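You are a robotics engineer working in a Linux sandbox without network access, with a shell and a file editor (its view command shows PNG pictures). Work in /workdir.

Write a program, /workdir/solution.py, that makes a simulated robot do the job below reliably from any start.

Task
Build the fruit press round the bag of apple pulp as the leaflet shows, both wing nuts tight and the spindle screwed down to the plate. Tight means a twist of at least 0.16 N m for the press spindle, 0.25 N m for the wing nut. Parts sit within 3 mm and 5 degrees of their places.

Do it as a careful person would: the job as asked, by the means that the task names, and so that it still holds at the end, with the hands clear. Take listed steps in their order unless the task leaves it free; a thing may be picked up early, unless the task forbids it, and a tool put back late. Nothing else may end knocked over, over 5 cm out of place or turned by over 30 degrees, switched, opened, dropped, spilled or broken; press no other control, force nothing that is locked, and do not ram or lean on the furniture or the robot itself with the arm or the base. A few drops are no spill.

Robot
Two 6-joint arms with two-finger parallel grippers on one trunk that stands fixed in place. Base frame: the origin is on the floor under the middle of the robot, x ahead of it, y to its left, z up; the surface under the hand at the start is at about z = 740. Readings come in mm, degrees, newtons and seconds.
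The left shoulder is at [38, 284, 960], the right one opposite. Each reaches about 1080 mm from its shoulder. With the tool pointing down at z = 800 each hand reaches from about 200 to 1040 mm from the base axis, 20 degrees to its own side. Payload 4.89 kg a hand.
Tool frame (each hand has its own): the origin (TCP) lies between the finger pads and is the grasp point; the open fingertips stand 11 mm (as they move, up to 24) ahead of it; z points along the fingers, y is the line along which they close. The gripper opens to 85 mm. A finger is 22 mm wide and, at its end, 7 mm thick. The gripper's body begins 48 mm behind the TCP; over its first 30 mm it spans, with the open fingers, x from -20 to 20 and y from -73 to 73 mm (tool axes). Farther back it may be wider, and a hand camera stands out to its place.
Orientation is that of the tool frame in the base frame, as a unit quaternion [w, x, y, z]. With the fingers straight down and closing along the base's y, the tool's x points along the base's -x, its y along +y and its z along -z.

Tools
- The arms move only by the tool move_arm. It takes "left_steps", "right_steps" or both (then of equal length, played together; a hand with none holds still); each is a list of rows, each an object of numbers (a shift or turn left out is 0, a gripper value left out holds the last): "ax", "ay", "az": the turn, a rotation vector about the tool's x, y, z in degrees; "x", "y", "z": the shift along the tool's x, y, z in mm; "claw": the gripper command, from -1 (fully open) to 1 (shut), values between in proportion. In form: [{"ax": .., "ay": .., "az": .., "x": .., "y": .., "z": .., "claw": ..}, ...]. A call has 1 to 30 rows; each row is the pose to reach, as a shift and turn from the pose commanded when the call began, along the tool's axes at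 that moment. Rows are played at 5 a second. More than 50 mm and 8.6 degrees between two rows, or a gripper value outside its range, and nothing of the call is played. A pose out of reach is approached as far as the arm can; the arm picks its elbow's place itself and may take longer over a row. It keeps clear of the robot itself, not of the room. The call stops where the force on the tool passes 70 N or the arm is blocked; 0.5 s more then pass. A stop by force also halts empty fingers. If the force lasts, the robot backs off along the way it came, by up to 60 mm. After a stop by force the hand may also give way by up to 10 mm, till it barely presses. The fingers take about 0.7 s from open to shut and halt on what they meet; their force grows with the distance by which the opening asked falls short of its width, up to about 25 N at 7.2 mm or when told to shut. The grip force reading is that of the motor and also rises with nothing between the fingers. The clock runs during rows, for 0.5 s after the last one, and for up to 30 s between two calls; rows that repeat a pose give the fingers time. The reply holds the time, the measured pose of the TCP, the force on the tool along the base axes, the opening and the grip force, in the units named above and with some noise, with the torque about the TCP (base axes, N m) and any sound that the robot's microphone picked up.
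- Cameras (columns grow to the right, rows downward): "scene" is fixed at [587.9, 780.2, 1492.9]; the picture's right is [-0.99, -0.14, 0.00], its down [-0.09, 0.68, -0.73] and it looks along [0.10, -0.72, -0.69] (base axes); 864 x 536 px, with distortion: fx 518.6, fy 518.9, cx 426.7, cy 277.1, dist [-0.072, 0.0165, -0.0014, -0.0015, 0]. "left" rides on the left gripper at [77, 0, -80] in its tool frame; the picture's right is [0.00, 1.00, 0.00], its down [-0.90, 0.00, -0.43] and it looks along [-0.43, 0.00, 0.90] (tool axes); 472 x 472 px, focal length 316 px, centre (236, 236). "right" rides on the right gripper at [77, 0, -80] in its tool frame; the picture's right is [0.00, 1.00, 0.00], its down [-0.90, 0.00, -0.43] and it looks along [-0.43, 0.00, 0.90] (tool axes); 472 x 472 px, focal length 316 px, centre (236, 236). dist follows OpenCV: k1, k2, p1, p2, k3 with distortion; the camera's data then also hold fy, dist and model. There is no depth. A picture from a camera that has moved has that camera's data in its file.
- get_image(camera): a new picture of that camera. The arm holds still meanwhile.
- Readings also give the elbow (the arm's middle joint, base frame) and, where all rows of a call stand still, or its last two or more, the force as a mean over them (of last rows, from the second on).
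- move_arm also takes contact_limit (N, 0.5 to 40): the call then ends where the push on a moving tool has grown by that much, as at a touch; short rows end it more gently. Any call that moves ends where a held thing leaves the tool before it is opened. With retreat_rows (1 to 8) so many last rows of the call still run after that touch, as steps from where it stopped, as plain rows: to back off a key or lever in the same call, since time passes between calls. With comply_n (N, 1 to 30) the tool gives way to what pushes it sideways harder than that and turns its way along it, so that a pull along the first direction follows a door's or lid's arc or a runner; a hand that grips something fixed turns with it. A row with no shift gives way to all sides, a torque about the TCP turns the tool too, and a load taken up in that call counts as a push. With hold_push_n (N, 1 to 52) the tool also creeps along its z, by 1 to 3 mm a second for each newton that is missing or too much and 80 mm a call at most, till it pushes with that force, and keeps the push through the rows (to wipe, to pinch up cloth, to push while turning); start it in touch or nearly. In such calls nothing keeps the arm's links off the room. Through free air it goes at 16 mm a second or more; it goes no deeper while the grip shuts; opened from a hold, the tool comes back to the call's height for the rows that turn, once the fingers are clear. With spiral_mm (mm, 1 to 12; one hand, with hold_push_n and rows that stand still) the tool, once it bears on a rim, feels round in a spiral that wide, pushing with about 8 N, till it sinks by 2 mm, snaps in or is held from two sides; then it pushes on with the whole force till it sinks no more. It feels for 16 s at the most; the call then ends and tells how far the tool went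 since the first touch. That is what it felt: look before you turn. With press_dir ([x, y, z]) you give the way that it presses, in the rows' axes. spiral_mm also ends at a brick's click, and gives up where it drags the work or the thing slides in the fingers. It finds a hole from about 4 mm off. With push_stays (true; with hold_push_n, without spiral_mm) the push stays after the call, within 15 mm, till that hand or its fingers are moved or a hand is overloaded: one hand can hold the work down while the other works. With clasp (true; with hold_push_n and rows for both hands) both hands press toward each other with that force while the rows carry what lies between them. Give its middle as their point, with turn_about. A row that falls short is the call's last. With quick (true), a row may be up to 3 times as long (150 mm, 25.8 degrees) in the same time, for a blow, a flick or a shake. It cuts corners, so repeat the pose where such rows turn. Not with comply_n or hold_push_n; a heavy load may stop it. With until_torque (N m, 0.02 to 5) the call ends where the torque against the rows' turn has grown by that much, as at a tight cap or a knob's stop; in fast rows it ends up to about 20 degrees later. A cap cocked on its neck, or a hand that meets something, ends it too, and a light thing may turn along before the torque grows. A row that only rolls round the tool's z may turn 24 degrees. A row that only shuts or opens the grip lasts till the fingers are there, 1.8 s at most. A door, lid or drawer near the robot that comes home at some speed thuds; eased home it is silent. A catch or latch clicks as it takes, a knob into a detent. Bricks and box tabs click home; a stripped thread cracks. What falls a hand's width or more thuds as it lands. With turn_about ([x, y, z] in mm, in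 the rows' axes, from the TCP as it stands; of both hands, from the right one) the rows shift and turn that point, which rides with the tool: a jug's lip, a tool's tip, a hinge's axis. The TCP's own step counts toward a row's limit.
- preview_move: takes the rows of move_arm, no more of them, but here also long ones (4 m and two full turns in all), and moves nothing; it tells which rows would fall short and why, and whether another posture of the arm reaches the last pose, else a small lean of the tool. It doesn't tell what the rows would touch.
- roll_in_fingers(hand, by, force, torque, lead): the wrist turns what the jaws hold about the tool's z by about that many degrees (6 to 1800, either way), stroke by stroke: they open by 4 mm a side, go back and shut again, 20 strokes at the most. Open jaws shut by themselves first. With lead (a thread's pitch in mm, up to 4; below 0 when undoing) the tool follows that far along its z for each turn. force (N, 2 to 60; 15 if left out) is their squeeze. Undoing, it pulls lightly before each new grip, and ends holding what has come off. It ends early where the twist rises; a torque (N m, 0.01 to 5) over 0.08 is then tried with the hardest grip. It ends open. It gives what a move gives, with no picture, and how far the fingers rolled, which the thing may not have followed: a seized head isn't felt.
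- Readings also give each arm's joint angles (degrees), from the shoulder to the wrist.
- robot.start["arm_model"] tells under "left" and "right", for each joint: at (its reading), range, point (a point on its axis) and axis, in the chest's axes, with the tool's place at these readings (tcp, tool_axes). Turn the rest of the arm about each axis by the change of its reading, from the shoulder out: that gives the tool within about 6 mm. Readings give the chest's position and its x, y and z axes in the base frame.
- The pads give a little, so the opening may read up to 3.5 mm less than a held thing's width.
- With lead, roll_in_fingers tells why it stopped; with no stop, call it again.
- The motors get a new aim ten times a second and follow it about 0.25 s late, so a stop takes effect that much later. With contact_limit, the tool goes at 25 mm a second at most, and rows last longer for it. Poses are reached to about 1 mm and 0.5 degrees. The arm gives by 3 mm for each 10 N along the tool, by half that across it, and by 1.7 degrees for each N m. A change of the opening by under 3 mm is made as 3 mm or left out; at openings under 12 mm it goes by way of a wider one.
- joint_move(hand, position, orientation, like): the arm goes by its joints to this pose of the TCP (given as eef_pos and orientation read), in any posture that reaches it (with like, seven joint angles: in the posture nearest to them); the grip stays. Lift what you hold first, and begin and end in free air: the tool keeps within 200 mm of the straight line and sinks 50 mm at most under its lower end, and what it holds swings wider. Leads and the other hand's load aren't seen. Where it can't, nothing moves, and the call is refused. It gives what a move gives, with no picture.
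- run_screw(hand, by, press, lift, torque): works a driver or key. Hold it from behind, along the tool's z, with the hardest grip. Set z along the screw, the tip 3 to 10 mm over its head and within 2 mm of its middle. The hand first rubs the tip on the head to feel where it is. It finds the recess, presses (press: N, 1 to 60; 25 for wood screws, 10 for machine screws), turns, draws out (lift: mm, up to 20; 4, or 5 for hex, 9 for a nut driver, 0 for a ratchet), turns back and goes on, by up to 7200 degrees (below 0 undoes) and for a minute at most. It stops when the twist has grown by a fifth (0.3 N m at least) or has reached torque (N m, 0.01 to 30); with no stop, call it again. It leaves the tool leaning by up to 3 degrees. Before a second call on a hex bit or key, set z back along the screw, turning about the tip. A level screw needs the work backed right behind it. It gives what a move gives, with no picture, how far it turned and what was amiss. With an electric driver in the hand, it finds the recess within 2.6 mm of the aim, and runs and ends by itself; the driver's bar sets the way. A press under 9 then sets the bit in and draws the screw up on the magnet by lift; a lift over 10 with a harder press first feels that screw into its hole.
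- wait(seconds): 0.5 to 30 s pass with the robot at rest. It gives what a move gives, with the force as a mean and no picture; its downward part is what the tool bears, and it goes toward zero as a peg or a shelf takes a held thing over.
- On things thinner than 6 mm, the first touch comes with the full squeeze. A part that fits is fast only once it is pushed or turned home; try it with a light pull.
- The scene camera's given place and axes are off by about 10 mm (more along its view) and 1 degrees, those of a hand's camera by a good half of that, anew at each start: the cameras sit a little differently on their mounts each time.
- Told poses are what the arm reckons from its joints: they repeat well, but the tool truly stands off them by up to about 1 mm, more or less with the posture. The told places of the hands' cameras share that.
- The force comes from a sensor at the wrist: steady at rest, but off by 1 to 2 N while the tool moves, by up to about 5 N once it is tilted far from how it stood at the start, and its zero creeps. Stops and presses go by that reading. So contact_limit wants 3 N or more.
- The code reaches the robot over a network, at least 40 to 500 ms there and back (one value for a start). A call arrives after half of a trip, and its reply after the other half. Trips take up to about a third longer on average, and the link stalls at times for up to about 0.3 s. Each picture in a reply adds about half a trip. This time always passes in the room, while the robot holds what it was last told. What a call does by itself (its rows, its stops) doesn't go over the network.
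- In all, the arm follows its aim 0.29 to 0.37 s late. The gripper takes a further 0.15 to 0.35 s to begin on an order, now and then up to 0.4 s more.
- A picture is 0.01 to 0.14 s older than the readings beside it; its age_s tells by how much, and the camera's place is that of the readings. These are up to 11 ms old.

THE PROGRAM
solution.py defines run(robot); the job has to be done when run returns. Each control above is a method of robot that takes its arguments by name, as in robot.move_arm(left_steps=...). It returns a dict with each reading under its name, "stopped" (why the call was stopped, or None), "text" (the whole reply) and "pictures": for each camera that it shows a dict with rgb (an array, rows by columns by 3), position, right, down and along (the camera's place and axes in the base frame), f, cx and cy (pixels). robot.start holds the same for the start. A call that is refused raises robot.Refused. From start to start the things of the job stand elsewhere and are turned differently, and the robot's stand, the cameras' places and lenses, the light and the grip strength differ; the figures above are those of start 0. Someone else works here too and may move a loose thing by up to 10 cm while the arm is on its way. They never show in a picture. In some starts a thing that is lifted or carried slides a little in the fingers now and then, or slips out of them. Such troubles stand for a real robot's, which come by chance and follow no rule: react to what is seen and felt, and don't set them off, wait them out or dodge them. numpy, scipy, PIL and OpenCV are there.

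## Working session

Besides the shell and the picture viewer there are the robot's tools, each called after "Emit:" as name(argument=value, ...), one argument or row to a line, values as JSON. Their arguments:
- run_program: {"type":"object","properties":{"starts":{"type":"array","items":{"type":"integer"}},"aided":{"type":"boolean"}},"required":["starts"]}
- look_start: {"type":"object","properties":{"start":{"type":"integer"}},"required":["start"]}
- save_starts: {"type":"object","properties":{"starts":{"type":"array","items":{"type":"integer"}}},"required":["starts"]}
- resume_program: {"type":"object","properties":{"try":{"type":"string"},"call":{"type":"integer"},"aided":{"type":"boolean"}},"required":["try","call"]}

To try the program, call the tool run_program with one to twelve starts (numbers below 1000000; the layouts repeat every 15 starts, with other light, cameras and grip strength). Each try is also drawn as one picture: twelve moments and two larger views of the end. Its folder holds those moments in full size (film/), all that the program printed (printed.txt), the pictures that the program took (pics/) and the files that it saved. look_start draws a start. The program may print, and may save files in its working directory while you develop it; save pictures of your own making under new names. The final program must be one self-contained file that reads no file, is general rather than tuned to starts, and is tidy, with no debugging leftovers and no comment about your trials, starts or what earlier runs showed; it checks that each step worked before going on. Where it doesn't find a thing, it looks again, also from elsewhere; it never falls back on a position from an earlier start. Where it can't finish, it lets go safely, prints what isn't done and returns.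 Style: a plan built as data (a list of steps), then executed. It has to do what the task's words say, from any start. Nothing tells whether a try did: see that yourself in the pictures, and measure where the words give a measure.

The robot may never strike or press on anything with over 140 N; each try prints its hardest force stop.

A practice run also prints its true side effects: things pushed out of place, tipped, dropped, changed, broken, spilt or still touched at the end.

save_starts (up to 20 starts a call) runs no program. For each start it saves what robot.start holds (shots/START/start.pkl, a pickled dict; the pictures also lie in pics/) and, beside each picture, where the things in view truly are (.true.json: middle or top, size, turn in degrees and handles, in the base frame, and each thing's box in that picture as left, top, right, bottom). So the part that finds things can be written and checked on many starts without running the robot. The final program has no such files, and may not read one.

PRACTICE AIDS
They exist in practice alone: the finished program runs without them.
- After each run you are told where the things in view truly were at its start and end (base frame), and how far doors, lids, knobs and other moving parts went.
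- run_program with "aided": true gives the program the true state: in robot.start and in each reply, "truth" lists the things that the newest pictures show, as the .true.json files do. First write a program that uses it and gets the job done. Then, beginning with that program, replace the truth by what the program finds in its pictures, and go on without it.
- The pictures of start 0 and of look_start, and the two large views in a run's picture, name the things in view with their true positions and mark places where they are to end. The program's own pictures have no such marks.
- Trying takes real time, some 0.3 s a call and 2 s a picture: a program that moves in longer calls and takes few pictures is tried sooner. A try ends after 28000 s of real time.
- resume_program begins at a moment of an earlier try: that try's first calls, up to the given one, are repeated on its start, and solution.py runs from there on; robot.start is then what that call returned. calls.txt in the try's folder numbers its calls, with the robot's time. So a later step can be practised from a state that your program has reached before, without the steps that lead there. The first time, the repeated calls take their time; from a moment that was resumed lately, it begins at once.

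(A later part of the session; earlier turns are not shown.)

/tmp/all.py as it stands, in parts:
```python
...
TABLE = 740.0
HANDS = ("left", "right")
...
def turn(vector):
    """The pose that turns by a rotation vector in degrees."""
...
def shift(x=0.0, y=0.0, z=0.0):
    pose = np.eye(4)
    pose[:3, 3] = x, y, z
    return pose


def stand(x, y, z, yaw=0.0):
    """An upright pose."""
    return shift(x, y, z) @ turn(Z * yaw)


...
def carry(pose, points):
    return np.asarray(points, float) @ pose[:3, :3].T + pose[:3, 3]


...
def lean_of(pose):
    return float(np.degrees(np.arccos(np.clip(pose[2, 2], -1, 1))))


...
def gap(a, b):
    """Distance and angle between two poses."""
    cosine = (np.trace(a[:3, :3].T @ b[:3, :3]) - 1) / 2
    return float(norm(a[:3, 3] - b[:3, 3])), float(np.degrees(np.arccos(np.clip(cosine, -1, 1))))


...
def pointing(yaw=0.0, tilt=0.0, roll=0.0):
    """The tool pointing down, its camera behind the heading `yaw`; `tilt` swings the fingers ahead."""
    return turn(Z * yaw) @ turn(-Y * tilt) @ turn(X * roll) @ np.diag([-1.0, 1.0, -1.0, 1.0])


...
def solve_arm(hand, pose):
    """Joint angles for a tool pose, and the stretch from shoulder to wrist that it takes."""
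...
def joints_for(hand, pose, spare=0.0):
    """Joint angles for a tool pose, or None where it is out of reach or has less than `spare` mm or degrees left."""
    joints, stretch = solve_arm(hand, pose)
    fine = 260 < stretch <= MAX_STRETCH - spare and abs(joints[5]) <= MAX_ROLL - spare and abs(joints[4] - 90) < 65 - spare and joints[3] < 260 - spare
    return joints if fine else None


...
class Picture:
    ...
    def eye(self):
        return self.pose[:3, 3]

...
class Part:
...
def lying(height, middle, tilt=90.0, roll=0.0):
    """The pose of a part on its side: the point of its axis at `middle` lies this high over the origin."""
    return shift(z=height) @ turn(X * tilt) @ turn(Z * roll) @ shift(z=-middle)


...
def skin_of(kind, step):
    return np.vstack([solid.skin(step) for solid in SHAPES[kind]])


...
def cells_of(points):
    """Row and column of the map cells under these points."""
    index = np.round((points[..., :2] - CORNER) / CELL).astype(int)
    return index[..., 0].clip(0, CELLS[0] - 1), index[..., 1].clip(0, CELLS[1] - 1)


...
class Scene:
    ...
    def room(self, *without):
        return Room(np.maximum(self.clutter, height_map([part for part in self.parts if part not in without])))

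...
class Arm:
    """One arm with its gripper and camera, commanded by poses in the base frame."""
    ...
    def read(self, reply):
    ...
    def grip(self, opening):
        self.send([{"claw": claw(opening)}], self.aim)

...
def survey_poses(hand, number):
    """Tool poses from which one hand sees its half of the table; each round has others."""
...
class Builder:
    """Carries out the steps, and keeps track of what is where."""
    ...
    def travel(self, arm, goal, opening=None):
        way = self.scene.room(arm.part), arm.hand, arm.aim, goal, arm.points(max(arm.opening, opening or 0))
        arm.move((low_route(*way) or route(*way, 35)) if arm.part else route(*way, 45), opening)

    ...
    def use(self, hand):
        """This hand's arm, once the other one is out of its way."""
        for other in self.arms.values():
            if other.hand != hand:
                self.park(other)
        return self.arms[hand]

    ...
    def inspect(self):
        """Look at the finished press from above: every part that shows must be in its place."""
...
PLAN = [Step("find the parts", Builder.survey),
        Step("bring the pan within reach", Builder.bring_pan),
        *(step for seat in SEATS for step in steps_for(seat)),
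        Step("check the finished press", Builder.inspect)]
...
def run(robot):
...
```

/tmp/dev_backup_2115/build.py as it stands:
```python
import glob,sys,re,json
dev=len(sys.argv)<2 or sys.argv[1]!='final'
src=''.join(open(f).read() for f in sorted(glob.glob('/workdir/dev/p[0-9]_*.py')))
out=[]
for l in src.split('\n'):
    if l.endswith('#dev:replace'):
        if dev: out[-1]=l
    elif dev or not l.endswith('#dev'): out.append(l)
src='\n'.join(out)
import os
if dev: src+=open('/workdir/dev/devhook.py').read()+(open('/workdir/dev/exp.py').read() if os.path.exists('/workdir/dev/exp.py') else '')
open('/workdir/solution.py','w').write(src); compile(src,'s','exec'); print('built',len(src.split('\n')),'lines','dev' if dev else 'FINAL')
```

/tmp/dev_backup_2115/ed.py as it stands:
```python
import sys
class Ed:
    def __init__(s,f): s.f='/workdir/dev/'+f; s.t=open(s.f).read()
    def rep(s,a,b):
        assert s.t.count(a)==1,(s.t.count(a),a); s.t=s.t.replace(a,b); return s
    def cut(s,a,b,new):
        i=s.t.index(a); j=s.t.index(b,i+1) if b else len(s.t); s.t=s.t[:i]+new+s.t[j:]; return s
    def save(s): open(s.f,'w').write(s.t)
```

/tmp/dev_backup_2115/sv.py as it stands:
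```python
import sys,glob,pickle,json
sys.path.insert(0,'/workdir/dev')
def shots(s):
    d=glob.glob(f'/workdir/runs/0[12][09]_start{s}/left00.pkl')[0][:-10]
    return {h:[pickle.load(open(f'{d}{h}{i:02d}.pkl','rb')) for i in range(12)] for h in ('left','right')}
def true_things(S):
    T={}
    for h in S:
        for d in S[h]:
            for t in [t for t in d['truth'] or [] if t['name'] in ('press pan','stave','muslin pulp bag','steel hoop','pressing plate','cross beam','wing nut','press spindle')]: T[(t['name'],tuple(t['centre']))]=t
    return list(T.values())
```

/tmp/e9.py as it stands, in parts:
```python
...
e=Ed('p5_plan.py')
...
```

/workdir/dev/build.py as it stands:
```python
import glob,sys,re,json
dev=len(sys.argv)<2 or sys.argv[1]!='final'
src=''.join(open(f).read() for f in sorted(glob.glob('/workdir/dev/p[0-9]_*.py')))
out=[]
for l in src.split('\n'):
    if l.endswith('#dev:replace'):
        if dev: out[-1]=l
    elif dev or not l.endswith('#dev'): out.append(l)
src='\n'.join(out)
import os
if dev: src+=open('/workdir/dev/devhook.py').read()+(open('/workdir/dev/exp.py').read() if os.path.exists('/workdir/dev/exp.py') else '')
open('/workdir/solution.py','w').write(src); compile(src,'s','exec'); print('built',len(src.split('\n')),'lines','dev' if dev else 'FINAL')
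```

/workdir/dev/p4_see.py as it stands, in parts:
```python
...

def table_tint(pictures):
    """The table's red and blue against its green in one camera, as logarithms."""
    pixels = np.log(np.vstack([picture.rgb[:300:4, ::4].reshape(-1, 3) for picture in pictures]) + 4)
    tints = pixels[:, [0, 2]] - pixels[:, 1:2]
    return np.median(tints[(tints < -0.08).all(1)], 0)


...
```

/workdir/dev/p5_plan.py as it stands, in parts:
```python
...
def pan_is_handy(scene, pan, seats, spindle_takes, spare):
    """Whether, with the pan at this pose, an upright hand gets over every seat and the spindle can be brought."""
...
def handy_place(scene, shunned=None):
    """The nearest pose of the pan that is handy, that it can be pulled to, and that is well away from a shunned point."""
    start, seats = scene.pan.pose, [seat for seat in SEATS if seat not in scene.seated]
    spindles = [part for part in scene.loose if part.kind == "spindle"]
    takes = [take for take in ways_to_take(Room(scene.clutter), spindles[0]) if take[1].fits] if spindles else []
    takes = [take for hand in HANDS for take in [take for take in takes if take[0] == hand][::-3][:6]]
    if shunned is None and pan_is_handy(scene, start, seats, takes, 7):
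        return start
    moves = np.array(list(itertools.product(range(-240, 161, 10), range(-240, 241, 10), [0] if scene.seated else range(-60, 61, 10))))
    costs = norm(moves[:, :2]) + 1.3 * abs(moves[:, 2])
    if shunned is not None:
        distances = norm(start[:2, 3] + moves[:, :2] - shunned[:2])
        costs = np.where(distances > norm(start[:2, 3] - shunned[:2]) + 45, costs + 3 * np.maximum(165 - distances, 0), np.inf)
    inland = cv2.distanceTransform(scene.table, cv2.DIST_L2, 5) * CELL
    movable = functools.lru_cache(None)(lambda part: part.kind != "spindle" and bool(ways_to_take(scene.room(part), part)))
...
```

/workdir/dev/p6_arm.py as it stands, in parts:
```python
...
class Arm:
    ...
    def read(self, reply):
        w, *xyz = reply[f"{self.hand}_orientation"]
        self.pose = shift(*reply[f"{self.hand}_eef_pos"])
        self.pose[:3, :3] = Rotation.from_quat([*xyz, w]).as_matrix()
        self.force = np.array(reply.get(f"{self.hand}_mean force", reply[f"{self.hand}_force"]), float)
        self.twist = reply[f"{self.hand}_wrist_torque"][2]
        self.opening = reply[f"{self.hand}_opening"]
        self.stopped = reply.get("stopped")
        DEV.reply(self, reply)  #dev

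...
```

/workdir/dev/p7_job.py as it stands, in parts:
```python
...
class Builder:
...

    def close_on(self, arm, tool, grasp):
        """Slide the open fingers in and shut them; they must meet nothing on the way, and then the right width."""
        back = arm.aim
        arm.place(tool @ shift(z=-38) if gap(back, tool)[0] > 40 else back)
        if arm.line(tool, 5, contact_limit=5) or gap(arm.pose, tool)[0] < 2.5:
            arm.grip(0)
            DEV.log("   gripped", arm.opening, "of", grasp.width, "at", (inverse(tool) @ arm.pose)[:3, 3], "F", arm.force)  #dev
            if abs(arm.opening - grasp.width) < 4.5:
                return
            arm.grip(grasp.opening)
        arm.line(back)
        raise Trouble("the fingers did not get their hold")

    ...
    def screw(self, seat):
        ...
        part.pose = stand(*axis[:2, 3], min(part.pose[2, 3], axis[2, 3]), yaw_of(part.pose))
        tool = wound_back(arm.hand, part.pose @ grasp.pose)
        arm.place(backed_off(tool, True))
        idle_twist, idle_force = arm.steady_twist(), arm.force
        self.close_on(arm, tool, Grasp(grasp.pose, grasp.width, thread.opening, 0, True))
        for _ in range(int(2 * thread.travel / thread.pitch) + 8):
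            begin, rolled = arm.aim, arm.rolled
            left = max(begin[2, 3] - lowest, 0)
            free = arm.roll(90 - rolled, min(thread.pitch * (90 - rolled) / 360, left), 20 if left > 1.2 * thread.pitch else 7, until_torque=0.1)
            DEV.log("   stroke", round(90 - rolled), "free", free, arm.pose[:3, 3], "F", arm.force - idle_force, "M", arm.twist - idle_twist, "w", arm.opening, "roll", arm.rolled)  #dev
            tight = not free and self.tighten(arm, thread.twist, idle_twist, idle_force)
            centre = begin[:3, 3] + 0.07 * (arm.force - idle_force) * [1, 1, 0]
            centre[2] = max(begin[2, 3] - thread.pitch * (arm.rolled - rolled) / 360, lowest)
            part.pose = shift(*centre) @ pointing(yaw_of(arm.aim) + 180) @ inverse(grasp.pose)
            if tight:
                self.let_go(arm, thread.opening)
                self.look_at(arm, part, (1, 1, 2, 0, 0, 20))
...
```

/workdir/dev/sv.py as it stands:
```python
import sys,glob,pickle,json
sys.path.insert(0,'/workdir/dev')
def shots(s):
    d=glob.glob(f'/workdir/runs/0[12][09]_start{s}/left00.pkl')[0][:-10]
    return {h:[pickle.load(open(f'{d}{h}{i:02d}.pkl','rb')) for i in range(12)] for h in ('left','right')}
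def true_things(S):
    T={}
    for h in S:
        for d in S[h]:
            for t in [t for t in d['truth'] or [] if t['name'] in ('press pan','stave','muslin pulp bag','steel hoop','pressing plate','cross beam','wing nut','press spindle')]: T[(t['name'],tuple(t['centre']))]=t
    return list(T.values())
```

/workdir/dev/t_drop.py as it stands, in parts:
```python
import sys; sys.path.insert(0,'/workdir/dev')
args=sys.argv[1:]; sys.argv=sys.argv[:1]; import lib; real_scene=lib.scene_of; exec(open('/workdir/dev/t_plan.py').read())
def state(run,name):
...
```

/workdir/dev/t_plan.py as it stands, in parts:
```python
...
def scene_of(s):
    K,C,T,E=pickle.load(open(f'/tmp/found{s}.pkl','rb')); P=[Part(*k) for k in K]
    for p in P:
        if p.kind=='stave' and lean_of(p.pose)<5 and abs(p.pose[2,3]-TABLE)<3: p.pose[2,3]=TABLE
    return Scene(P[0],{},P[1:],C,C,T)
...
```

```bash
cd /workdir; cat dev/p1_base.py | sed -n 1,152p; sed -n 186,200p solution.py; sed -n 800,815p solution.py
```

```text
"""Builds the fruit press: pan, bag, eight staves, hoop, plate, beam, two wing nuts, spindle.

Units are mm, degrees, N and N m; poses are 4 x 4 matrices in the robot's base frame.
"""
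import collections
import functools
import itertools
from dataclasses import dataclass, field

import cv2
import numpy as np
from scipy import ndimage
from scipy.spatial import ConvexHull
from scipy.spatial.transform import Rotation

TABLE = 740.0
HANDS = ("left", "right")
X, Y, Z = np.eye(3)


class Trouble(Exception):
    """A step did not go as planned."""


# ---------------------------------------------------------------- geometry

def turn(vector):
    """The pose that turns by a rotation vector in degrees."""
    pose = np.eye(4)
    angle = float(np.linalg.norm(vector))
    if angle > 1e-9:
        pose[:3, :3] = cv2.Rodrigues(np.radians(np.asarray(vector, float)))[0]
    return pose


def shift(x=0.0, y=0.0, z=0.0):
    pose = np.eye(4)
    pose[:3, 3] = x, y, z
    return pose


def stand(x, y, z, yaw=0.0):
    """An upright pose."""
    return shift(x, y, z) @ turn(Z * yaw)


def inverse(pose):
    return np.linalg.inv(pose)


def carry(pose, points):
    return np.asarray(points, float) @ pose[:3, :3].T + pose[:3, 3]


def rotvec(pose):
    return np.degrees(Rotation.from_matrix(pose[:3, :3]).as_rotvec())


def heading(degrees):
    angle = np.radians(degrees)
    return np.stack([np.cos(angle), np.sin(angle), 0 * angle], -1)


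def yaw_of(pose):
    return float(np.degrees(np.arctan2(pose[1, 0], pose[0, 0])))


def lean_of(pose):
    return float(np.degrees(np.arccos(np.clip(pose[2, 2], -1, 1))))


def wrap(angle, period=360.0):
    return (angle + period / 2) % period - period / 2


def norm(vectors):
    return np.linalg.norm(vectors, axis=-1)


def unit(vectors):
    return vectors / np.maximum(norm(vectors), 1e-9)[..., None]


def gap(a, b):
    """Distance and angle between two poses."""
    cosine = (np.trace(a[:3, :3].T @ b[:3, :3]) - 1) / 2
    return float(norm(a[:3, 3] - b[:3, 3])), float(np.degrees(np.arccos(np.clip(cosine, -1, 1))))


def between(a, b, step, angle_step=7.0):
    """Poses on the straight way from a to b, without a."""
    distance, angle = gap(a, b)
    count = max(1, int(np.ceil(max(distance / step, angle / angle_step))))
    swing = rotvec(inverse(a) @ b)
    return [shift(*(b[:3, 3] - a[:3, 3]) * k / count) @ a @ turn(swing * k / count) for k in range(1, count + 1)]


def pointing(yaw=0.0, tilt=0.0, roll=0.0):
    """The tool pointing down, its camera behind the heading `yaw`; `tilt` swings the fingers ahead."""
    return turn(Z * yaw) @ turn(-Y * tilt) @ turn(X * roll) @ np.diag([-1.0, 1.0, -1.0, 1.0])


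# ---------------------------------------------------------------- kinematics

ARM_FOOT = np.array([60.0, 420.0, 960.0])
UPPER_ARM, FOREARM, WRIST_SIDE, WRIST_AHEAD, TOOL_LENGTH = 425.0, 392.0, 134.0, 100.0, 242.0
MAX_STRETCH = 809.0
MAX_ROLL = 168.0
MIRROR = {"left": np.eye(4), "right": np.diag([1.0, -1.0, 1.0, 1.0])}


def solve_arm(hand, pose):
    """Joint angles for a tool pose, and the stretch from shoulder to wrist that it takes."""
    pose = MIRROR[hand] @ pose @ MIRROR[hand]
    (xx, _, zx, px), (xy, _, zy, py), (xz, _, zz, pz) = pose[:3].tolist()
    wx, wy, wz = px - TOOL_LENGTH * zx - ARM_FOOT[0], py - TOOL_LENGTH * zy - ARM_FOOT[1], pz - TOOL_LENGTH * zz - ARM_FOOT[2]
    swing = np.arctan2(wy, wx) + np.arcsin(min(1.0, WRIST_SIDE / np.hypot(wx, wy)))
    c, s = np.cos(swing), np.sin(swing)
    z_out, z_side, x_out, x_side = zx * c + zy * s, zy * c - zx * s, xx * c + xy * s, xy * c - xx * s
    pitch = np.arctan2(-z_out, -zz)
    a_out, a_up = np.cos(pitch), -np.sin(pitch)
    out, up = wx * c + wy * s - WRIST_AHEAD * a_out, wz - WRIST_AHEAD * a_up
    stretch = np.hypot(out, up)
    elbow = np.arccos(max(-1.0, min(1.0, (stretch ** 2 - UPPER_ARM ** 2 - FOREARM ** 2) / (2 * UPPER_ARM * FOREARM))))
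    shoulder = np.arctan2(out, up) - np.arctan2(FOREARM * np.sin(elbow), UPPER_ARM + FOREARM * np.cos(elbow))
    across = -a_up * z_side * x_out + (a_up * z_out - a_out * zz) * x_side + a_out * z_side * xz
    roll = np.arctan2(-across, -(x_out * a_out + xz * a_up))
    return np.degrees([-swing, shoulder, elbow, shoulder + elbow - pitch, np.arccos(max(-1.0, min(1.0, -z_side))), roll]), stretch


def joints_for(hand, pose, spare=0.0):
    """Joint angles for a tool pose, or None where it is out of reach or has less than `spare` mm or degrees left."""
    joints, stretch = solve_arm(hand, pose)
    fine = 260 < stretch <= MAX_STRETCH - spare and abs(joints[5]) <= MAX_ROLL - spare and abs(joints[4] - 90) < 65 - spare and joints[3] < 260 - spare
    return joints if fine else None


def arm_shape(hand, joints):
    """The tool pose for these joint angles, and the arm's corners from the shoulder to the wrist."""
    swing, shoulder, elbow, wrist, side, roll = np.radians(joints)
    out, left = np.array([np.cos(swing), -np.sin(swing), 0]), np.array([np.sin(swing), np.cos(swing), 0])
    bend = ARM_FOOT + UPPER_ARM * (np.sin(shoulder) * out + np.cos(shoulder) * Z) - 7 * left
    first = bend + FOREARM * (np.sin(shoulder + elbow) * out + np.cos(shoulder + elbow) * Z)
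    second = first - (WRIST_SIDE - 7) * left
    pitch = shoulder + elbow - wrist
    ahead, down = np.cos(pitch) * out - np.sin(pitch) * Z, -np.sin(pitch) * out - np.cos(pitch) * Z
    third = second + WRIST_AHEAD * ahead
    z = np.sin(side) * down - np.cos(side) * left
    x = -np.cos(roll) * ahead - np.sin(roll) * (np.sin(side) * left + np.cos(side) * down)
    pose = np.eye(4)
    pose[:3] = np.stack([x, np.cross(z, x), z, third + TOOL_LENGTH * z], 1)
    return MIRROR[hand] @ pose @ MIRROR[hand], carry(MIRROR[hand], [bend, first, second, third])
        return self.centre + self.focal * local[..., :2] / np.maximum(local[..., 2:], 1e-3)

    def rays(self, uv):
        flat = (np.asarray(uv, float) - self.centre) / self.focal
        return unit(np.concatenate([flat, np.ones_like(flat[..., :1])], -1) @ self.pose[:3, :3].T)

    def on_level(self, uv, height):
        rays = self.rays(uv)
        return self.eye + rays * (height - self.eye[2]) / np.minimum(rays[..., 2:], -1e-3)

    def shows(self, uv):
        """Which pixel positions lie in the picture and off the gripper."""
        inside = ((uv > 3) & (uv < np.array(self.grey.shape[::-1]) - 3)).all(-1)
        return inside & (sample(self.clear, uv) > 0.5)

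def cells_of(points):
    """Row and column of the map cells under these points."""
    index = np.round((points[..., :2] - CORNER) / CELL).astype(int)
    return index[..., 0].clip(0, CELLS[0] - 1), index[..., 1].clip(0, CELLS[1] - 1)


def cell_distances(pose):
    x, y = (CORNER[k] + CELL * np.arange(CELLS[k]) - pose[k, 3] for k in (0, 1))
    return np.hypot(x[:, None], y)


def height_map(parts):
    """The height of the parts over each cell of the table."""
    heights = np.zeros(CELLS, np.float32)
    for part in parts:
        points = carry(part.pose, skin_of(part.kind, 2))
```

```bash
cd /workdir/dev; grep -n "on_level\|cell_distances" *.py | grep -v "^e[0-9]\|^x_" ; grep -n "BRIGHT" p*.py; python - <<'E'
from ed import Ed
Ed('p5_plan.py').rep("pan_is_handy(scene, start, seats, takes, 7)","pan_is_handy(scene, start, seats, takes, 10)").save()
import re
for f,pat in (('p2_edges.py',r"    def on_level\(self, uv, height\):\n.*?\n\n"),('p4_see.py',r"def cell_distances\(pose\):\n.*?\n\n\n")):
    s=open(f).read(); n,k=re.subn(pat,"",s,count=1,flags=re.S); print(f,k,len(s)-len(n)); open(f,'w').write(n)
E
cd ..; python dev/build.py; python /tmp/undef.py | grep -v "unused local"; ls dev/exp.py; cat dev/options.json; OMP_NUM_THREADS=1 timeout 500 python dev/t_plan.py 0 1 2 3 4 5 6 7 8 9 10 11 12 13 14 2>&1 | cut -c1-260
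```

```text
p2_edges.py:40:    def on_level(self, uv, height):
p4_see.py:334:def cell_distances(pose):
p2_edges.py:50:ANY, BRIGHT, DARK, WARM, RIDGE = range(5)
p2_edges.py 1 157
p4_see.py 1 144
built 2063 lines dev
unused globals {'run', 'STUD_TOP', 'BRIGHT'}
{}
0 14s PULLl15 [-70. -20.] 0 [5s] bagR12 s s s s s s s s hooL plaR24 beaR nutR nutL24>(855,70) nutL spiR V0 V0
1 10s PULLl0 [-90. -10.] 0 [2s] ^bagL12 s s s s s staL15 staL30 staL38/52>(855,205) s hooL plaR12 beaL nutR nutR>(885,-95) ^nutR spiR60 V0 V0
2 10s PULLl0 [-100.   20.] 0 [3s] ^bagR12 s s s s s staL15 staL30/60>(855,310) s staL52/38>(855,310) s hooL ^plaR12 beaR24 nutL nutL ^spiR60 V0 V20
3 10s PULLl0 [-20.   0.] 0 [2s] bagL12 s s s s s s s staL15 hooL plaR24 beaR12 nutL nutR spiR60 V0 V10
4 14s nutR>(690,-110) PULLl0 [-90.  50.] 0 [5s] ^bagR12 s s s s s s s staL45>(900,250) s hooL plaR12 beaR24 nutL nutL spiR24 V0 V10
5 11s staL45>(690,-95) PULLl0 [-50.  20.] 0 [3s] ^bagR12 s s s s s s s s ^hooL plaR12 beaR nutR>(690,-95) nutL nutL12>(690,-95) nutL spiR60 V0 V10
6 9s [2s] bagR12 s s s s s s staR15 staL30 hooL plaL24 beaR nutR nutR24>(840,-140) nutR spiR V0 V0
7 25s staL>(675,-5) staR>(810,-80) PULLl0 [-100.   50.] -10 [16s] ^bagR12 s s s s s s staL15 staL15>(690,-5) s hooL plaR24 ^beaL24 nutL nutR12>(720,-35) nutL spiR24 V0 V10
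8 15s staR>(720,-215) PULLl0 [-100.   10.] -10 [7s] bagR12 staR s staR s s s s ^staR15 hooL plaR beaR nutR nutR24>(810,-170) nutR spiR V0 V0
9 12s staL45>(675,130) PULLl0 [-80.  20.] 0 [6s] bagL12 s s s s s staL15 s staL45>(690,130) s hooL plaL12 beaL12 nutL nutR>(690,130) nutL spiR60 V0 V30
10 13s staL>(810,10) PULLl0 [-90.  30.] 0 [5s] ^bagL24>(915,295) bagL12 s s s s s s staL15 staL38/52>(915,325) s hooL plaL beaL12 nutL nutR24>(780,25) nutL spiR60 V0 V20
11 10s [2s] ^bagR12 s s s s s s s s ^hooL24 plaR24 beaL nutR nutR12>(690,-20) nutL spiR60 V0 V10
12 14s PULLl0 [-110.    0.] 40 [4s] bagL12 s s s s s ^s s s hooL plaR12 beaL nutL nutR24>(705,-50) nutL spiR24 V0 V10
13 22s staL>(690,-140) ^staR>(900,-155) PULLl0 [-60.  70.] 0 [13s] ^bagR12 s s s s ^staR s staL15 staL15 hooL plaR beaR nutR>(690,-125) nutL nutR spiR12 V0 V10
14 13s PULLl0 [-80.  40.] 0 [3s] bagL12 s s s s s s s s hooL plaR36 beaL nutR>(705,40) nutL nutR>(705,40) nutL ^spiR24 V0 V20ls: cannot access 'dev/exp.py': No such file or directory
```

```bash
cd /workdir; cat dev/lib.py | cut -c1-220; cat dev/t_plan.py | cut -c1-220
```

```text
import sys,os,pickle,glob,time
sys.path.insert(0,'/workdir/dev')
_src=''.join(open(f).read() for f in sorted(glob.glob('/workdir/dev/p[0-9]_*.py')))
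open('/tmp/all.py','w').write(_src)
exec(compile(_src,'/tmp/all.py','exec'))
exec(open('/workdir/dev/x_vis.py').read())
from sv import shots,true_things
NAMES={'press pan':'pan','stave':'stave','muslin pulp bag':'bag','steel hoop':'hoop','pressing plate':'plate','cross beam':'beam','wing nut':'nut','press spindle':'spindle'}
def true_pose(t):
    k=NAMES[t['name']]; c=t['centre']
    if k=='stave' and t['tilt']>45: return k,shift(*c)@turn(Z*t['yaw'])@turn(X*90)@shift(z=-46)
    P=stand(c[0],c[1],t['foot_top_z'][0],t['yaw'])
    return k,(P@shift(0,10.3,0) if k=='pan' else P)
def overlay(p,pts,scale=3,pad=25,dots=True,size=None):
    uv=p.project(pts); lo=np.maximum(uv.min(0)-pad,0).astype(int); hi=np.minimum(uv.max(0)+pad,472).astype(int)
    if size: scale=size/max(hi-lo)
    im=cv2.resize(p.rgb[lo[1]:hi[1],lo[0]:hi[0],::-1].clip(0,255).astype(np.uint8),None,fx=scale,fy=scale,interpolation=cv2.INTER_CUBIC)
    if dots:
        for q in (uv-lo)*scale: cv2.circle(im,(int(q[0]),int(q[1])),1,(255,0,0),-1)
    return im
def sheet(ims,cols,out='/tmp/a.png'):
    h=max(i.shape[0] for i in ims); w=max(i.shape[1] for i in ims); W=np.zeros(((len(ims)+cols-1)//cols*h,cols*w,3),np.uint8)
    for k,i in enumerate(ims): W[k//cols*h:k//cols*h+i.shape[0],k%cols*w:k%cols*w+i.shape[1]]=i
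    cv2.imwrite(out,W)
np.set_printoptions(precision=2,suppress=True,linewidth=170)
def survey_pics(s,idx=None):
    MM=pickle.load(open('/workdir/dev/mounts.pkl','rb')); S=shots(s); out=[]
    for h in HANDS:
        P=[pic(d,MM[s,h]) for i,d in enumerate(S[h]) if idx is None or i in idx[h]]; t=table_tint(P)
        for p in P: p.tint=t; mask_gripper(p,MM[s,h],85)
        out+=P
    return out,[true_pose(t) for t in true_things(S)]
def mid(k,P): return carry(P,[0,0,46 if k=='stave' else 0])
def load(f):
    d=pickle.load(open(f,'rb')); p=Picture(cv2.imdecode(d['png'],1),d['pose'],d['focal'],d['centre'],d['tint']); mask_gripper(p,d['mount'],d['opening']); d['pic']=p; d['tool']=d['pose']@inverse(d['mount']); d['n']=int(os
MID={'pan': [0, -10.3, 94], 'stave': [0, 0, 46], 'bag': [0, 0, 33], 'hoop': [0, 0, 8], 'plate': [0, 0, 21.5], 'beam': [0, 0, 11], 'nut': [0, 0, 10], 'spindle': [0, 0, 48.5]}
def truth_of(d,k,P):
    T=[t for t in d['truth'] or [] if NAMES.get(t['name'])==k]; m=carry(P,MID[k])
    if not T: return None,None
    t=min(T,key=lambda t:norm(t['centre']-m)); return t,m-t['centre']
def scene_of(f):
    d=pickle.load(open(f,'rb')); s=Scene(); s.pan=Part('pan',d['pan']); s.seated={SEATS[k]:Part(SEATS[k].kind,p) for k,p in d['seated'].items()}; s.loose=[Part(*p) for p in d['loose']]; s.clutter=d['clutter'].astype(np.f
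def load_survey(f):
    d=pickle.load(open(f,'rb')); P=[]
    for q in d['pics']:
        p=Picture(cv2.imdecode(q['png'],1),q['pose'],q['focal'],q['centre'],q['tint']); p.clear=np.unpackbits(q['clear'])[:472*472].reshape(472,472).astype(np.float32); P.append(p)
    T={}
    for L in d['truth']:
        for t in L or []: T[t['name'],tuple(np.round(np.array(t['centre'])/4))]=t
    return P,[Part(*q) for q in d['parts']],list(T.values()),d['seated']
def crops(P,c,half,n=3,size=300):
    V=sorted([p for p in P if p.shows(p.project(np.array(c,float)))],key=lambda p:norm(p.eye-c))[:n]
    return [overlay(p,np.array(c)+half*np.array([[1,1,0],[-1,-1,0],[1,-1,0],[-1,1,0]]),pad=0,dots=False,size=size) for p in V]
import sys; sys.path.insert(0,'/workdir/dev')
from lib import *
cv2.setNumThreads(1)
def scene_of(s):
    K,C,T,E=pickle.load(open(f'/tmp/found{s}.pkl','rb')); P=[Part(*k) for k in K]
    for p in P:
        if p.kind=='stave' and lean_of(p.pose)<5 and abs(p.pose[2,3]-TABLE)<3: p.pose[2,3]=TABLE
    return Scene(P[0],{},P[1:],C,C,T)
def tilt(T): return round(180-lean_of(T))
def do(sc,leg,at,o):
    room=sc.room(leg.part); g=leg.grasp; tool=taken_at(leg.part,g)@g.pose; h=leg.hand
    n=len(route(sc.room(),h,at[h],backed_off(tool),tool_points(g.opening),45))
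    over=HANDLING[leg.part.kind].over if leg.seat else SET_DOWN
    w=(room,h,drawn_out(room,leg.part,tool),shift(z=over)@leg.goal@g.pose,tool_points(g.width,leg.part.kind,inverse(g.pose))); low=low_route(*w); n+=len(low or route(*w,40))
    at[h]=backed_off(leg.goal@g.pose,True); a,b=tilt(tool),tilt(leg.goal@g.pose)
    o.append(f"{'' if low else '^'}{leg.part.kind[:3]}{h[0].upper()}{a or ''}{'/%d'%b if a!=b else ''}"+('' if leg.seat else '>(%d,%d)'%tuple(leg.goal[:2,3])))
    leg.part.pose=leg.goal
    if leg.seat: sc.loose.remove(leg.part); sc.seated[leg.seat]=leg.part
if __name__=='__main__':
  for s in map(int,sys.argv[1:]):
    sc=scene_of(s); o=[]; t=time.time(); at={h:MIRROR[h]@shift(520,560,1080)@pointing(0)@MIRROR[h] for h in HANDS}
    try:
        goal=handy_place(sc)
        for _ in range(8):
            leg=leg_out_of_the_way(sc,goal)
            if not leg: break
            do(sc,leg,at,o)
        if goal is not sc.pan.pose:
            h,g=way_to_pull(sc,goal); o.append(f'PULL{h[0]}{tilt(g.pose)} {(goal-sc.pan.pose)[:2,3]} {wrap(yaw_of(goal)-yaw_of(sc.pan.pose)):.0f}'); sc.move_press(goal)
        o.append(f'[{time.time()-t:.0f}s]')
        for seat in SEATS:
            for _ in range(4):
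                if seat in sc.seated: break
                do(sc,next_leg(sc,seat),at,o)
        for h in HANDS:
            try: v=view_of_press(sc.room(),h,sc.pan.pose); o.append(f'V{tilt(v)}')
            except Trouble: o.append('Vnone')
    except Exception as e:
        import traceback; o.append('FAIL '+repr(e)+('' if isinstance(e,Trouble) else traceback.format_exc()))
    print(s,f'{time.time()-t:.0f}s',' '.join(o).replace('staL ','s '),flush=True)
```

```bash
cd /workdir; cat > dev/t_smoke.py <<'E'
"""Kinematic stand-in with perception stubbed out: runs the control logic; python t_smoke.py LAYOUT [drop probability]"""
import sys; args=sys.argv[1:]; sys.argv=sys.argv[:1]; exec(open('/workdir/dev/t_plan.py').read().split("if __name__")[0])
import inspect, copy, traceback
rng=np.random.default_rng(int(args[2]) if len(args)>2 else 0); PDROP=float(args[1]) if len(args)>1 else 0
class DEV:
    t=0
    @staticmethod
    def log(*a):
        if a[0] in ('LEG','PULL'): print(f'{DEV.t:5.0f}',*[np.round(x,0) if isinstance(x,np.ndarray) else x for x in a])
    reply=look=survey=snap=staticmethod(lambda *a:None)
    @staticmethod
    def begin(r,b,plan): r.b=b; return plan
    @staticmethod
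    def step(b,plan): pass
    @staticmethod
    def trouble(e): print('   ',' < '.join(f.name for f in traceback.extract_tb(e.__traceback__)[:0:-1]))
def frames(): return {f.function:f.frame.f_locals for f in inspect.stack(0)[::-1]}
RESTS={'nut':[lying(7.5,10,98),np.eye(4)],'spindle':[lying(8,48.5,87,6)],'stave':[lying(5,46),lying(5,46),lying(15,46,roll=90)],'bag':[lying(28.5,33),np.eye(4)]}
class Robot:
    class Refused(Exception): pass
    def __init__(s):
        s.P={'left':shift(519,212,1087)@pointing(),'right':shift(640,-332,1104)@pointing()}; s.o={h:85. for h in HANDS}; s.f=0; s.tw=0; s.turned=0; s.start=s.reply(); s.fallen=None
    def reply(s,stopped=None):
        r={'stopped':stopped,'t':DEV.t}
        for h in HANDS:
            q=Rotation.from_matrix(s.P[h][:3,:3]).as_quat(); r.update({h+'_eef_pos':s.P[h][:3,3].tolist(),h+'_orientation':[q[3],*q[:3]],h+'_force':[0,0,s.f],h+'_wrist_torque':[0,0,s.tw],h+'_opening':s.o[h]})
        return r
    def wait(s,seconds): DEV.t+=seconds+.3; return s.reply()
    def get_image(s,camera): DEV.t+=.5; return {'pictures':{camera:None}}
    def move_arm(s,left_steps=None,right_steps=None,**o):
        h='left' if left_steps else 'right'; rows=left_steps or right_steps; F=frames(); P0=last=s.P[h]; assert 1<=len(rows)<=30; arm=s.b.arms[h]; stop=None
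        for r in rows:
            assert all(type(v) in (float,int) for v in r.values()),r
            P=P0@shift(*[r.get(k,0) for k in 'xyz'])@turn([r.get(k,0) for k in ('ax','ay','az')]); d,a=gap(last,P)
            if d>50 or a>(24 if set(r)<={'az','z'} else 8.6): raise s.Refused(f'row too long {d} {a}')
            if joints_for(h,P,-5) is None: print('   UNREACHABLE',P[:3,3],solve_arm(h,P),list(F)[-5:])
            last=P
            if 'claw' in r:
                w=(1-r['claw'])*42.5
                if w<1: w=F['close_on']['grasp'].width if 'close_on' in F else F['screw']['grasp'].width
                s.o[h]=w; s.tw=0
        DEV.t+=.2*len(rows)+.8; s.P[h]=last; s.f=-5 if 'caught' in F else 0
        if 'until_torque' in o and F['screw']['left']<.01: stop='torque'
        if 'tighten' in F: s.tw+=.15
        if arm.part and 'travel' in F and arm.part.kind in RESTS and rng.random()<PDROP and s.o[h]>0:
            s.o[h]=0; sc=s.b.scene; p=arm.part; room=sc.room(p); src=p.pose[:2,3]
            for _ in range(500):
                u=rng.uniform(0,1); xy=src*(1-u)+last[:2,3]*u+rng.normal(0,35,2); pose=stand(*xy,TABLE,rng.uniform(0,360))@RESTS[p.kind][rng.integers(len(RESTS[p.kind]))]; pts=carry(pose,skin_of(p.kind,5))
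                if room.heights[cells_of(pts)].max()==0 and sc.table[cells_of(pts)].all(): break
            s.fallen=p,pose; print('DROP',p.kind,xy.round(),round(lean_of(pose)))
        return s.reply(stop)
def survey(self):
    if self.scene.pan is None: self.scene=scene_of(int(args[0]))
    for hand in HANDS:
        arm=self.use(hand)
        for pose in survey_poses(hand,0):
            self.travel(arm,pose)
            if arm.opening<84: arm.grip(85)
    if R.fallen: R.fallen[0].pose=R.fallen[1]; R.fallen=None
    self.scene.loose=[Part(p.kind,p.pose) for p in self.scene.loose]; self.just_looked=True
Builder.survey=survey; PLAN[0].action=survey; Arm.picture=lambda s:None; Builder.look_in_hand=lambda *a:None
refit=lambda *a,**k:(np.eye(4),1.0)
R=Robot(); t=time.time(); run(R); print('robot time',round(DEV.t),'cpu',round(time.time()-t))
E
(OMP_NUM_THREADS=1 timeout 280 python dev/t_smoke.py 1 2>&1 | tail -40 | cut -c1-200) ; (OMP_NUM_THREADS=1 timeout 280 python dev/t_smoke.py 4 0.2 2>&1 | tail -70 | cut -c1-200)
```

```text
Traceback (most recent call last):
  File "/workdir/dev/t_smoke.py", line 63, in <module>
    R=Robot(); t=time.time(); run(R); print('robot time',round(DEV.t),'cpu',round(time.time()-t))
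                              ~~~^^^
  File "/tmp/all.py", line 1981, in run
    builder = Builder(robot)
  File "/tmp/all.py", line 1499, in __init__
    self.arms = {hand: Arm(robot, hand) for hand in HANDS}
                       ~~~^^^^^^^^^^^^^
  File "/tmp/all.py", line 1336, in __init__
    self.read(robot.start)
    ~~~~~~~~~^^^^^^^^^^^^^
  File "/tmp/all.py", line 1347, in read
    DEV.reply(self, reply)  #dev
    ^^^
NameError: name 'DEV' is not defined
Traceback (most recent call last):
  File "/workdir/dev/t_smoke.py", line 63, in <module>
    R=Robot(); t=time.time(); run(R); print('robot time',round(DEV.t),'cpu',round(time.time()-t))
                              ~~~^^^
  File "/tmp/all.py", line 1981, in run
    builder = Builder(robot)
  File "/tmp/all.py", line 1499, in __init__
    self.arms = {hand: Arm(robot, hand) for hand in HANDS}
                       ~~~^^^^^^^^^^^^^
  File "/tmp/all.py", line 1336, in __init__
    self.read(robot.start)
    ~~~~~~~~~^^^^^^^^^^^^^
  File "/tmp/all.py", line 1347, in read
    DEV.reply(self, reply)  #dev
    ^^^
NameError: name 'DEV' is not defined
```

```bash
cd /workdir; sed -i 's/^refit=lambda/import lib; lib.DEV=DEV; lib.refit=lambda/' dev/t_smoke.py
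(OMP_NUM_THREADS=1 timeout 280 python dev/t_smoke.py 1 2>&1 | tail -40 | cut -c1-200) > /tmp/s1.txt &
(OMP_NUM_THREADS=1 timeout 280 python dev/t_smoke.py 4 0.2 2>&1 | tail -70 | cut -c1-200) > /tmp/s2.txt; wait; cat /tmp/s1.txt /tmp/s2.txt
```

```text
   78 PULL left [858.  66. 740.] -59.804277921907676 -> [768.  56. 740.] -59.804277921907676 w 16
   98 LEG bag left tilt 12 w 57 [ 780. -184.  747.] -> the bag in the pan
  129 LEG stave left tilt 0 w 10 [820. 322. 740.] -> stave 1 in its socket
  163 LEG stave left tilt 0 w 10 [640. 341. 740.] -> stave 2 in its socket
  192 LEG stave left tilt 0 w 10 [833. 371. 740.] -> stave 3 in its socket
  222 LEG stave left tilt 0 w 10 [776. 466. 740.] -> stave 4 in its socket
  252 LEG stave left tilt 0 w 10 [714. 495. 740.] -> stave 5 in its socket
  283 LEG stave left tilt 15 w 10 [947. 280. 740.] -> stave 6 in its socket
  317 LEG stave left tilt 30 w 10 [680. 182. 740.] -> stave 7 in its socket
  347 LEG stave left tilt 38 w 30 [785. 261. 745.] -> [855. 205. 832.]
  371 LEG stave left tilt 0 w 10 [855. 205. 832.] -> stave 8 in its socket
  401 LEG hoop left tilt 0 w 20 [976. 419. 740.] -> the hoop on the staves
  431 LEG plate right tilt 12 w 30 [ 959. -160.  740.] -> the plate on the bag
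  464 LEG beam left tilt 0 w 36 [ 648. -142.  740.] -> the beam on the posts
  501 LEG nut right tilt 0 w 16.5 [ 732. -390.  740.] -> wing nut 1 on its post
Traceback (most recent call last):
  File "/workdir/dev/t_smoke.py", line 63, in <module>
    R=Robot(); t=time.time(); run(R); print('robot time',round(DEV.t),'cpu',round(time.time()-t))
                              ~~~^^^
  File "/tmp/all.py", line 1990, in run
    plan[0].action(builder, *plan[0].arguments)
    ~~~~~~~~~~~~~~^^^^^^^^^^^^^^^^^^^^^^^^^^^^^
  File "/tmp/all.py", line 1885, in screw
    free = arm.roll(90 - rolled, min(thread.pitch * (90 - rolled) / 360, left), 20 if left > 1.2 * thread.pitch else 7, until_torque=0.1)
  File "/tmp/all.py", line 1405, in roll
    return self.send(rows, self.aim @ shift(z=sink) @ turn(Z * angle), **options)
           ~~~~~~~~~^^^^^^^^^^^^^^^^^^^^^^^^^^^^^^^^^^^^^^^^^^^^^^^^^^^^^^^^^^^^^
  File "/tmp/all.py", line 1351, in send
    self.read(self.robot.move_arm(**{f"{self.hand}_steps": rows}, **options))
              ~~~~~~~~~~~~~~~~~~~^^^^^^^^^^^^^^^^^^^^^^^^^^^^^^^^^^^^^^^^^^^
  File "/workdir/dev/t_smoke.py", line 33, in move_arm
    assert all(type(v) in (float,int) for v in r.values()),r
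           ~~~^^^^^^^^^^^^^^^^^^^^^^^^^^^^^^^^^^^^^^^^^^^^
AssertionError: {'az': 6.923076923076923, 'z': np.float64(0.009808923181997041)}
   73 LEG nut right tilt 0 w 39 [768.  84. 740.] -> [ 690. -110.  740.]
  106 PULL left [891.  64. 740.] 92.07402039246948 -> [801. 114. 740.] 92.07402039246948 w 16
  125 LEG bag right tilt 12 w 57 [ 821. -161.  747.] -> the bag in the pan
  161 LEG stave left tilt 0 w 10 [645. 148. 740.] -> stave 1 in its socket
DROP stave [674. 134.] 90
Trouble at 'put stave 1 in its socket': the stave has left the fingers
    send < play < move < travel < insert < carry_out < fit
  255 LEG stave left tilt 0 w 10 [764. -49. 740.] -> stave 1 in its socket
DROP stave [806. 132.] 90
Trouble at 'put stave 1 in its socket': the stave has left the fingers
    send < play < move < travel < insert < carry_out < fit
  355 LEG stave left tilt 15 w 10 [933. 248. 740.] -> stave 1 in its socket
  393 LEG stave left tilt 0 w 10 [764. 322. 747.] -> stave 2 in its socket
  428 LEG stave left tilt 0 w 10 [708. 449. 740.] -> stave 3 in its socket
  458 LEG stave left tilt 0 w 10 [648. 451. 740.] -> stave 4 in its socket
  491 LEG stave left tilt 0 w 10 [784. 533. 740.] -> stave 5 in its socket
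  526 LEG stave left tilt 60 w 10 [673. 180. 755.] -> stave 6 in its socket
  561 LEG stave left tilt 45 w 30 [613. 221. 744.] -> [900. 250. 740.]
  589 LEG stave left tilt 0 w 10 [900. 250. 740.] -> stave 7 in its socket
Trouble at 'put stave 8 in its socket': no stave is to be had
    fit
  691 LEG nut left tilt 0 w 16.5 [687. -14. 740.] -> [900. 265. 740.]
  721 LEG nut left tilt 0 w 16.5 [ 690. -110.  740.] -> [660. 175. 740.]
  750 PULL right [801. 114. 740.] 92.07402039246948 -> [731. -16. 740.] 92.07402039246948 w 9
Trouble at 'put stave 8 in its socket': no stave is to be had
    fit
  855 LEG stave left tilt 45 w 30 [791. 175. 745.] -> [825. 130. 832.]
  887 LEG stave left tilt 0 w 10 [825. 130. 832.] -> stave 8 in its socket
  925 LEG hoop left tilt 0 w 20 [937. 463. 740.] -> the hoop on the staves
  955 LEG plate right tilt 12 w 30 [ 973. -224.  740.] -> the plate on the bag
  989 LEG beam right tilt 0 w 36 [ 736. -400.  740.] -> the beam on the posts
 1020 LEG nut left tilt 0 w 16.5 [660. 175. 740.] -> wing nut 1 on its post
Traceback (most recent call last):
  File "/workdir/dev/t_smoke.py", line 63, in <module>
    R=Robot(); t=time.time(); run(R); print('robot time',round(DEV.t),'cpu',round(time.time()-t))
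                              ~~~^^^
  File "/tmp/all.py", line 1990, in run
    plan[0].action(builder, *plan[0].arguments)
    ~~~~~~~~~~~~~~^^^^^^^^^^^^^^^^^^^^^^^^^^^^^
  File "/tmp/all.py", line 1885, in screw
    free = arm.roll(90 - rolled, min(thread.pitch * (90 - rolled) / 360, left), 20 if left > 1.2 * thread.pitch else 7, until_torque=0.1)
  File "/tmp/all.py", line 1405, in roll
    return self.send(rows, self.aim @ shift(z=sink) @ turn(Z * angle), **options)
           ~~~~~~~~~^^^^^^^^^^^^^^^^^^^^^^^^^^^^^^^^^^^^^^^^^^^^^^^^^^^^^^^^^^^^^
  File "/tmp/all.py", line 1351, in send
    self.read(self.robot.move_arm(**{f"{self.hand}_steps": rows}, **options))
              ~~~~~~~~~~~~~~~~~~~^^^^^^^^^^^^^^^^^^^^^^^^^^^^^^^^^^^^^^^^^^^
  File "/workdir/dev/t_smoke.py", line 33, in move_arm
    assert all(type(v) in (float,int) for v in r.values()),r
           ~~~^^^^^^^^^^^^^^^^^^^^^^^^^^^^^^^^^^^^^^^^^^^^
AssertionError: {'az': 6.923076923076923, 'z': np.float64(0.009399471211583415)}
```

```bash
cd /workdir; sed -i 's/type(v) in (float,int)/isinstance(v,(float,int))/' dev/t_smoke.py
(for s in 1 5 ; do OMP_NUM_THREADS=1 timeout 280 python dev/t_smoke.py $s 2>&1 | tail -9 | cut -c1-200; done) > /tmp/s1.txt &
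(OMP_NUM_THREADS=1 timeout 400 python dev/t_smoke.py 7 0.25 2>&1 | grep -v "send <"| tail -70 | cut -c1-200) > /tmp/s2.txt; wait; cat /tmp/s1.txt /tmp/s2.txt
```

```text
  431 LEG plate right tilt 12 w 30 [ 959. -160.  740.] -> the plate on the bag
  464 LEG beam left tilt 0 w 36 [ 648. -142.  740.] -> the beam on the posts
  501 LEG nut right tilt 0 w 16.5 [ 732. -390.  740.] -> wing nut 1 on its post
  686 LEG nut right tilt 0 w 39 [ 914. -292.  740.] -> [885. -95. 740.]
  709 LEG nut right tilt 0 w 16.5 [885. -95. 740.] -> wing nut 2 on its post
  889 LEG spindle right tilt 60 w 12 [ 985. -351.  746.] -> the spindle in the beam
The press is built.
The press is built.
robot time 1090 cpu 16
  465 LEG beam right tilt 0 w 36 [ 678. -299.  740.] -> the beam on the posts
  495 LEG nut right tilt 0 w 16.5 [ 808. -294.  740.] -> [690. -95. 740.]
  517 LEG nut left tilt 0 w 16.5 [690. -95. 740.] -> wing nut 1 on its post
  703 LEG nut left tilt 12 w 16.5 [668.  26. 740.] -> [690. -95. 740.]
  729 LEG nut left tilt 0 w 16.5 [690. -95. 740.] -> wing nut 2 on its post
  906 LEG spindle right tilt 60 w 12 [ 992. -284.  746.] -> the spindle in the beam
The press is built.
The press is built.
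robot time 1114 cpu 18
   73 LEG stave left tilt 0 w 10 [738.  54. 740.] -> [675.  -5. 740.]
   98 LEG stave right tilt 0 w 10 [728. 165. 740.] -> [810. -80. 740.]
  131 PULL left [900.  64. 740.] 105.93118497680506 -> [800. 114. 740.] 95.93118497680507 w 16
  151 LEG bag right tilt 12 w 57 [ 827. -190.  745.] -> the bag in the pan
DROP bag [ 879. -107.] 90
Trouble at 'put the bag in the pan': the bag has left the fingers
  252 LEG bag right tilt 54 w 74 [890. -76. 768.] -> [ 690. -140.  740.]
  274 LEG bag left tilt 12 w 57 [ 690. -140.  740.] -> the bag in the pan
  307 LEG stave left tilt 0 w 10 [689.  80. 740.] -> stave 1 in its socket
  340 LEG stave left tilt 0 w 10 [675.  -5. 740.] -> stave 2 in its socket
  367 LEG stave left tilt 0 w 10 [640. 186. 740.] -> stave 3 in its socket
  398 LEG stave left tilt 0 w 10 [647. 264. 740.] -> stave 4 in its socket
  428 LEG stave left tilt 0 w 10 [802. 345. 740.] -> stave 5 in its socket
  461 LEG stave left tilt 0 w 10 [845. 435. 740.] -> stave 6 in its socket
DROP stave [842. 327.] 90
Trouble at 'put stave 6 in its socket': the stave has left the fingers
  550 LEG stave left tilt 15 w 10 [810. -80. 740.] -> stave 6 in its socket
  587 LEG stave left tilt 30 w 10 [817. 250. 740.] -> stave 7 in its socket
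  619 LEG stave left tilt 45 w 30 [809. 359. 745.] -> [840. 280. 832.]
  650 LEG stave left tilt 0 w 10 [840. 280. 832.] -> stave 8 in its socket
  688 LEG hoop left tilt 0 w 20 [964. 319. 740.] -> the hoop on the staves
  714 LEG plate right tilt 24 w 30 [1026. -266.  740.] -> the plate on the bag
  748 LEG beam left tilt 24 w 36 [ 679. -329.  740.] -> the beam on the posts
  790 LEG nut left tilt 0 w 16.5 [748. -67. 740.] -> wing nut 1 on its post
  971 LEG nut right tilt 12 w 16.5 [ 952. -145.  740.] -> [720. -35. 740.]
 1001 LEG nut left tilt 0 w 16.5 [720. -35. 740.] -> wing nut 2 on its post
 1187 LEG spindle right tilt 24 w 20 [ 869. -341.  746.] -> the spindle in the beam
The press is built.
The press is built.
robot time 1394 cpu 35
```

```bash
cd /workdir
python dev/build.py
```

```text
built 2063 lines dev
```

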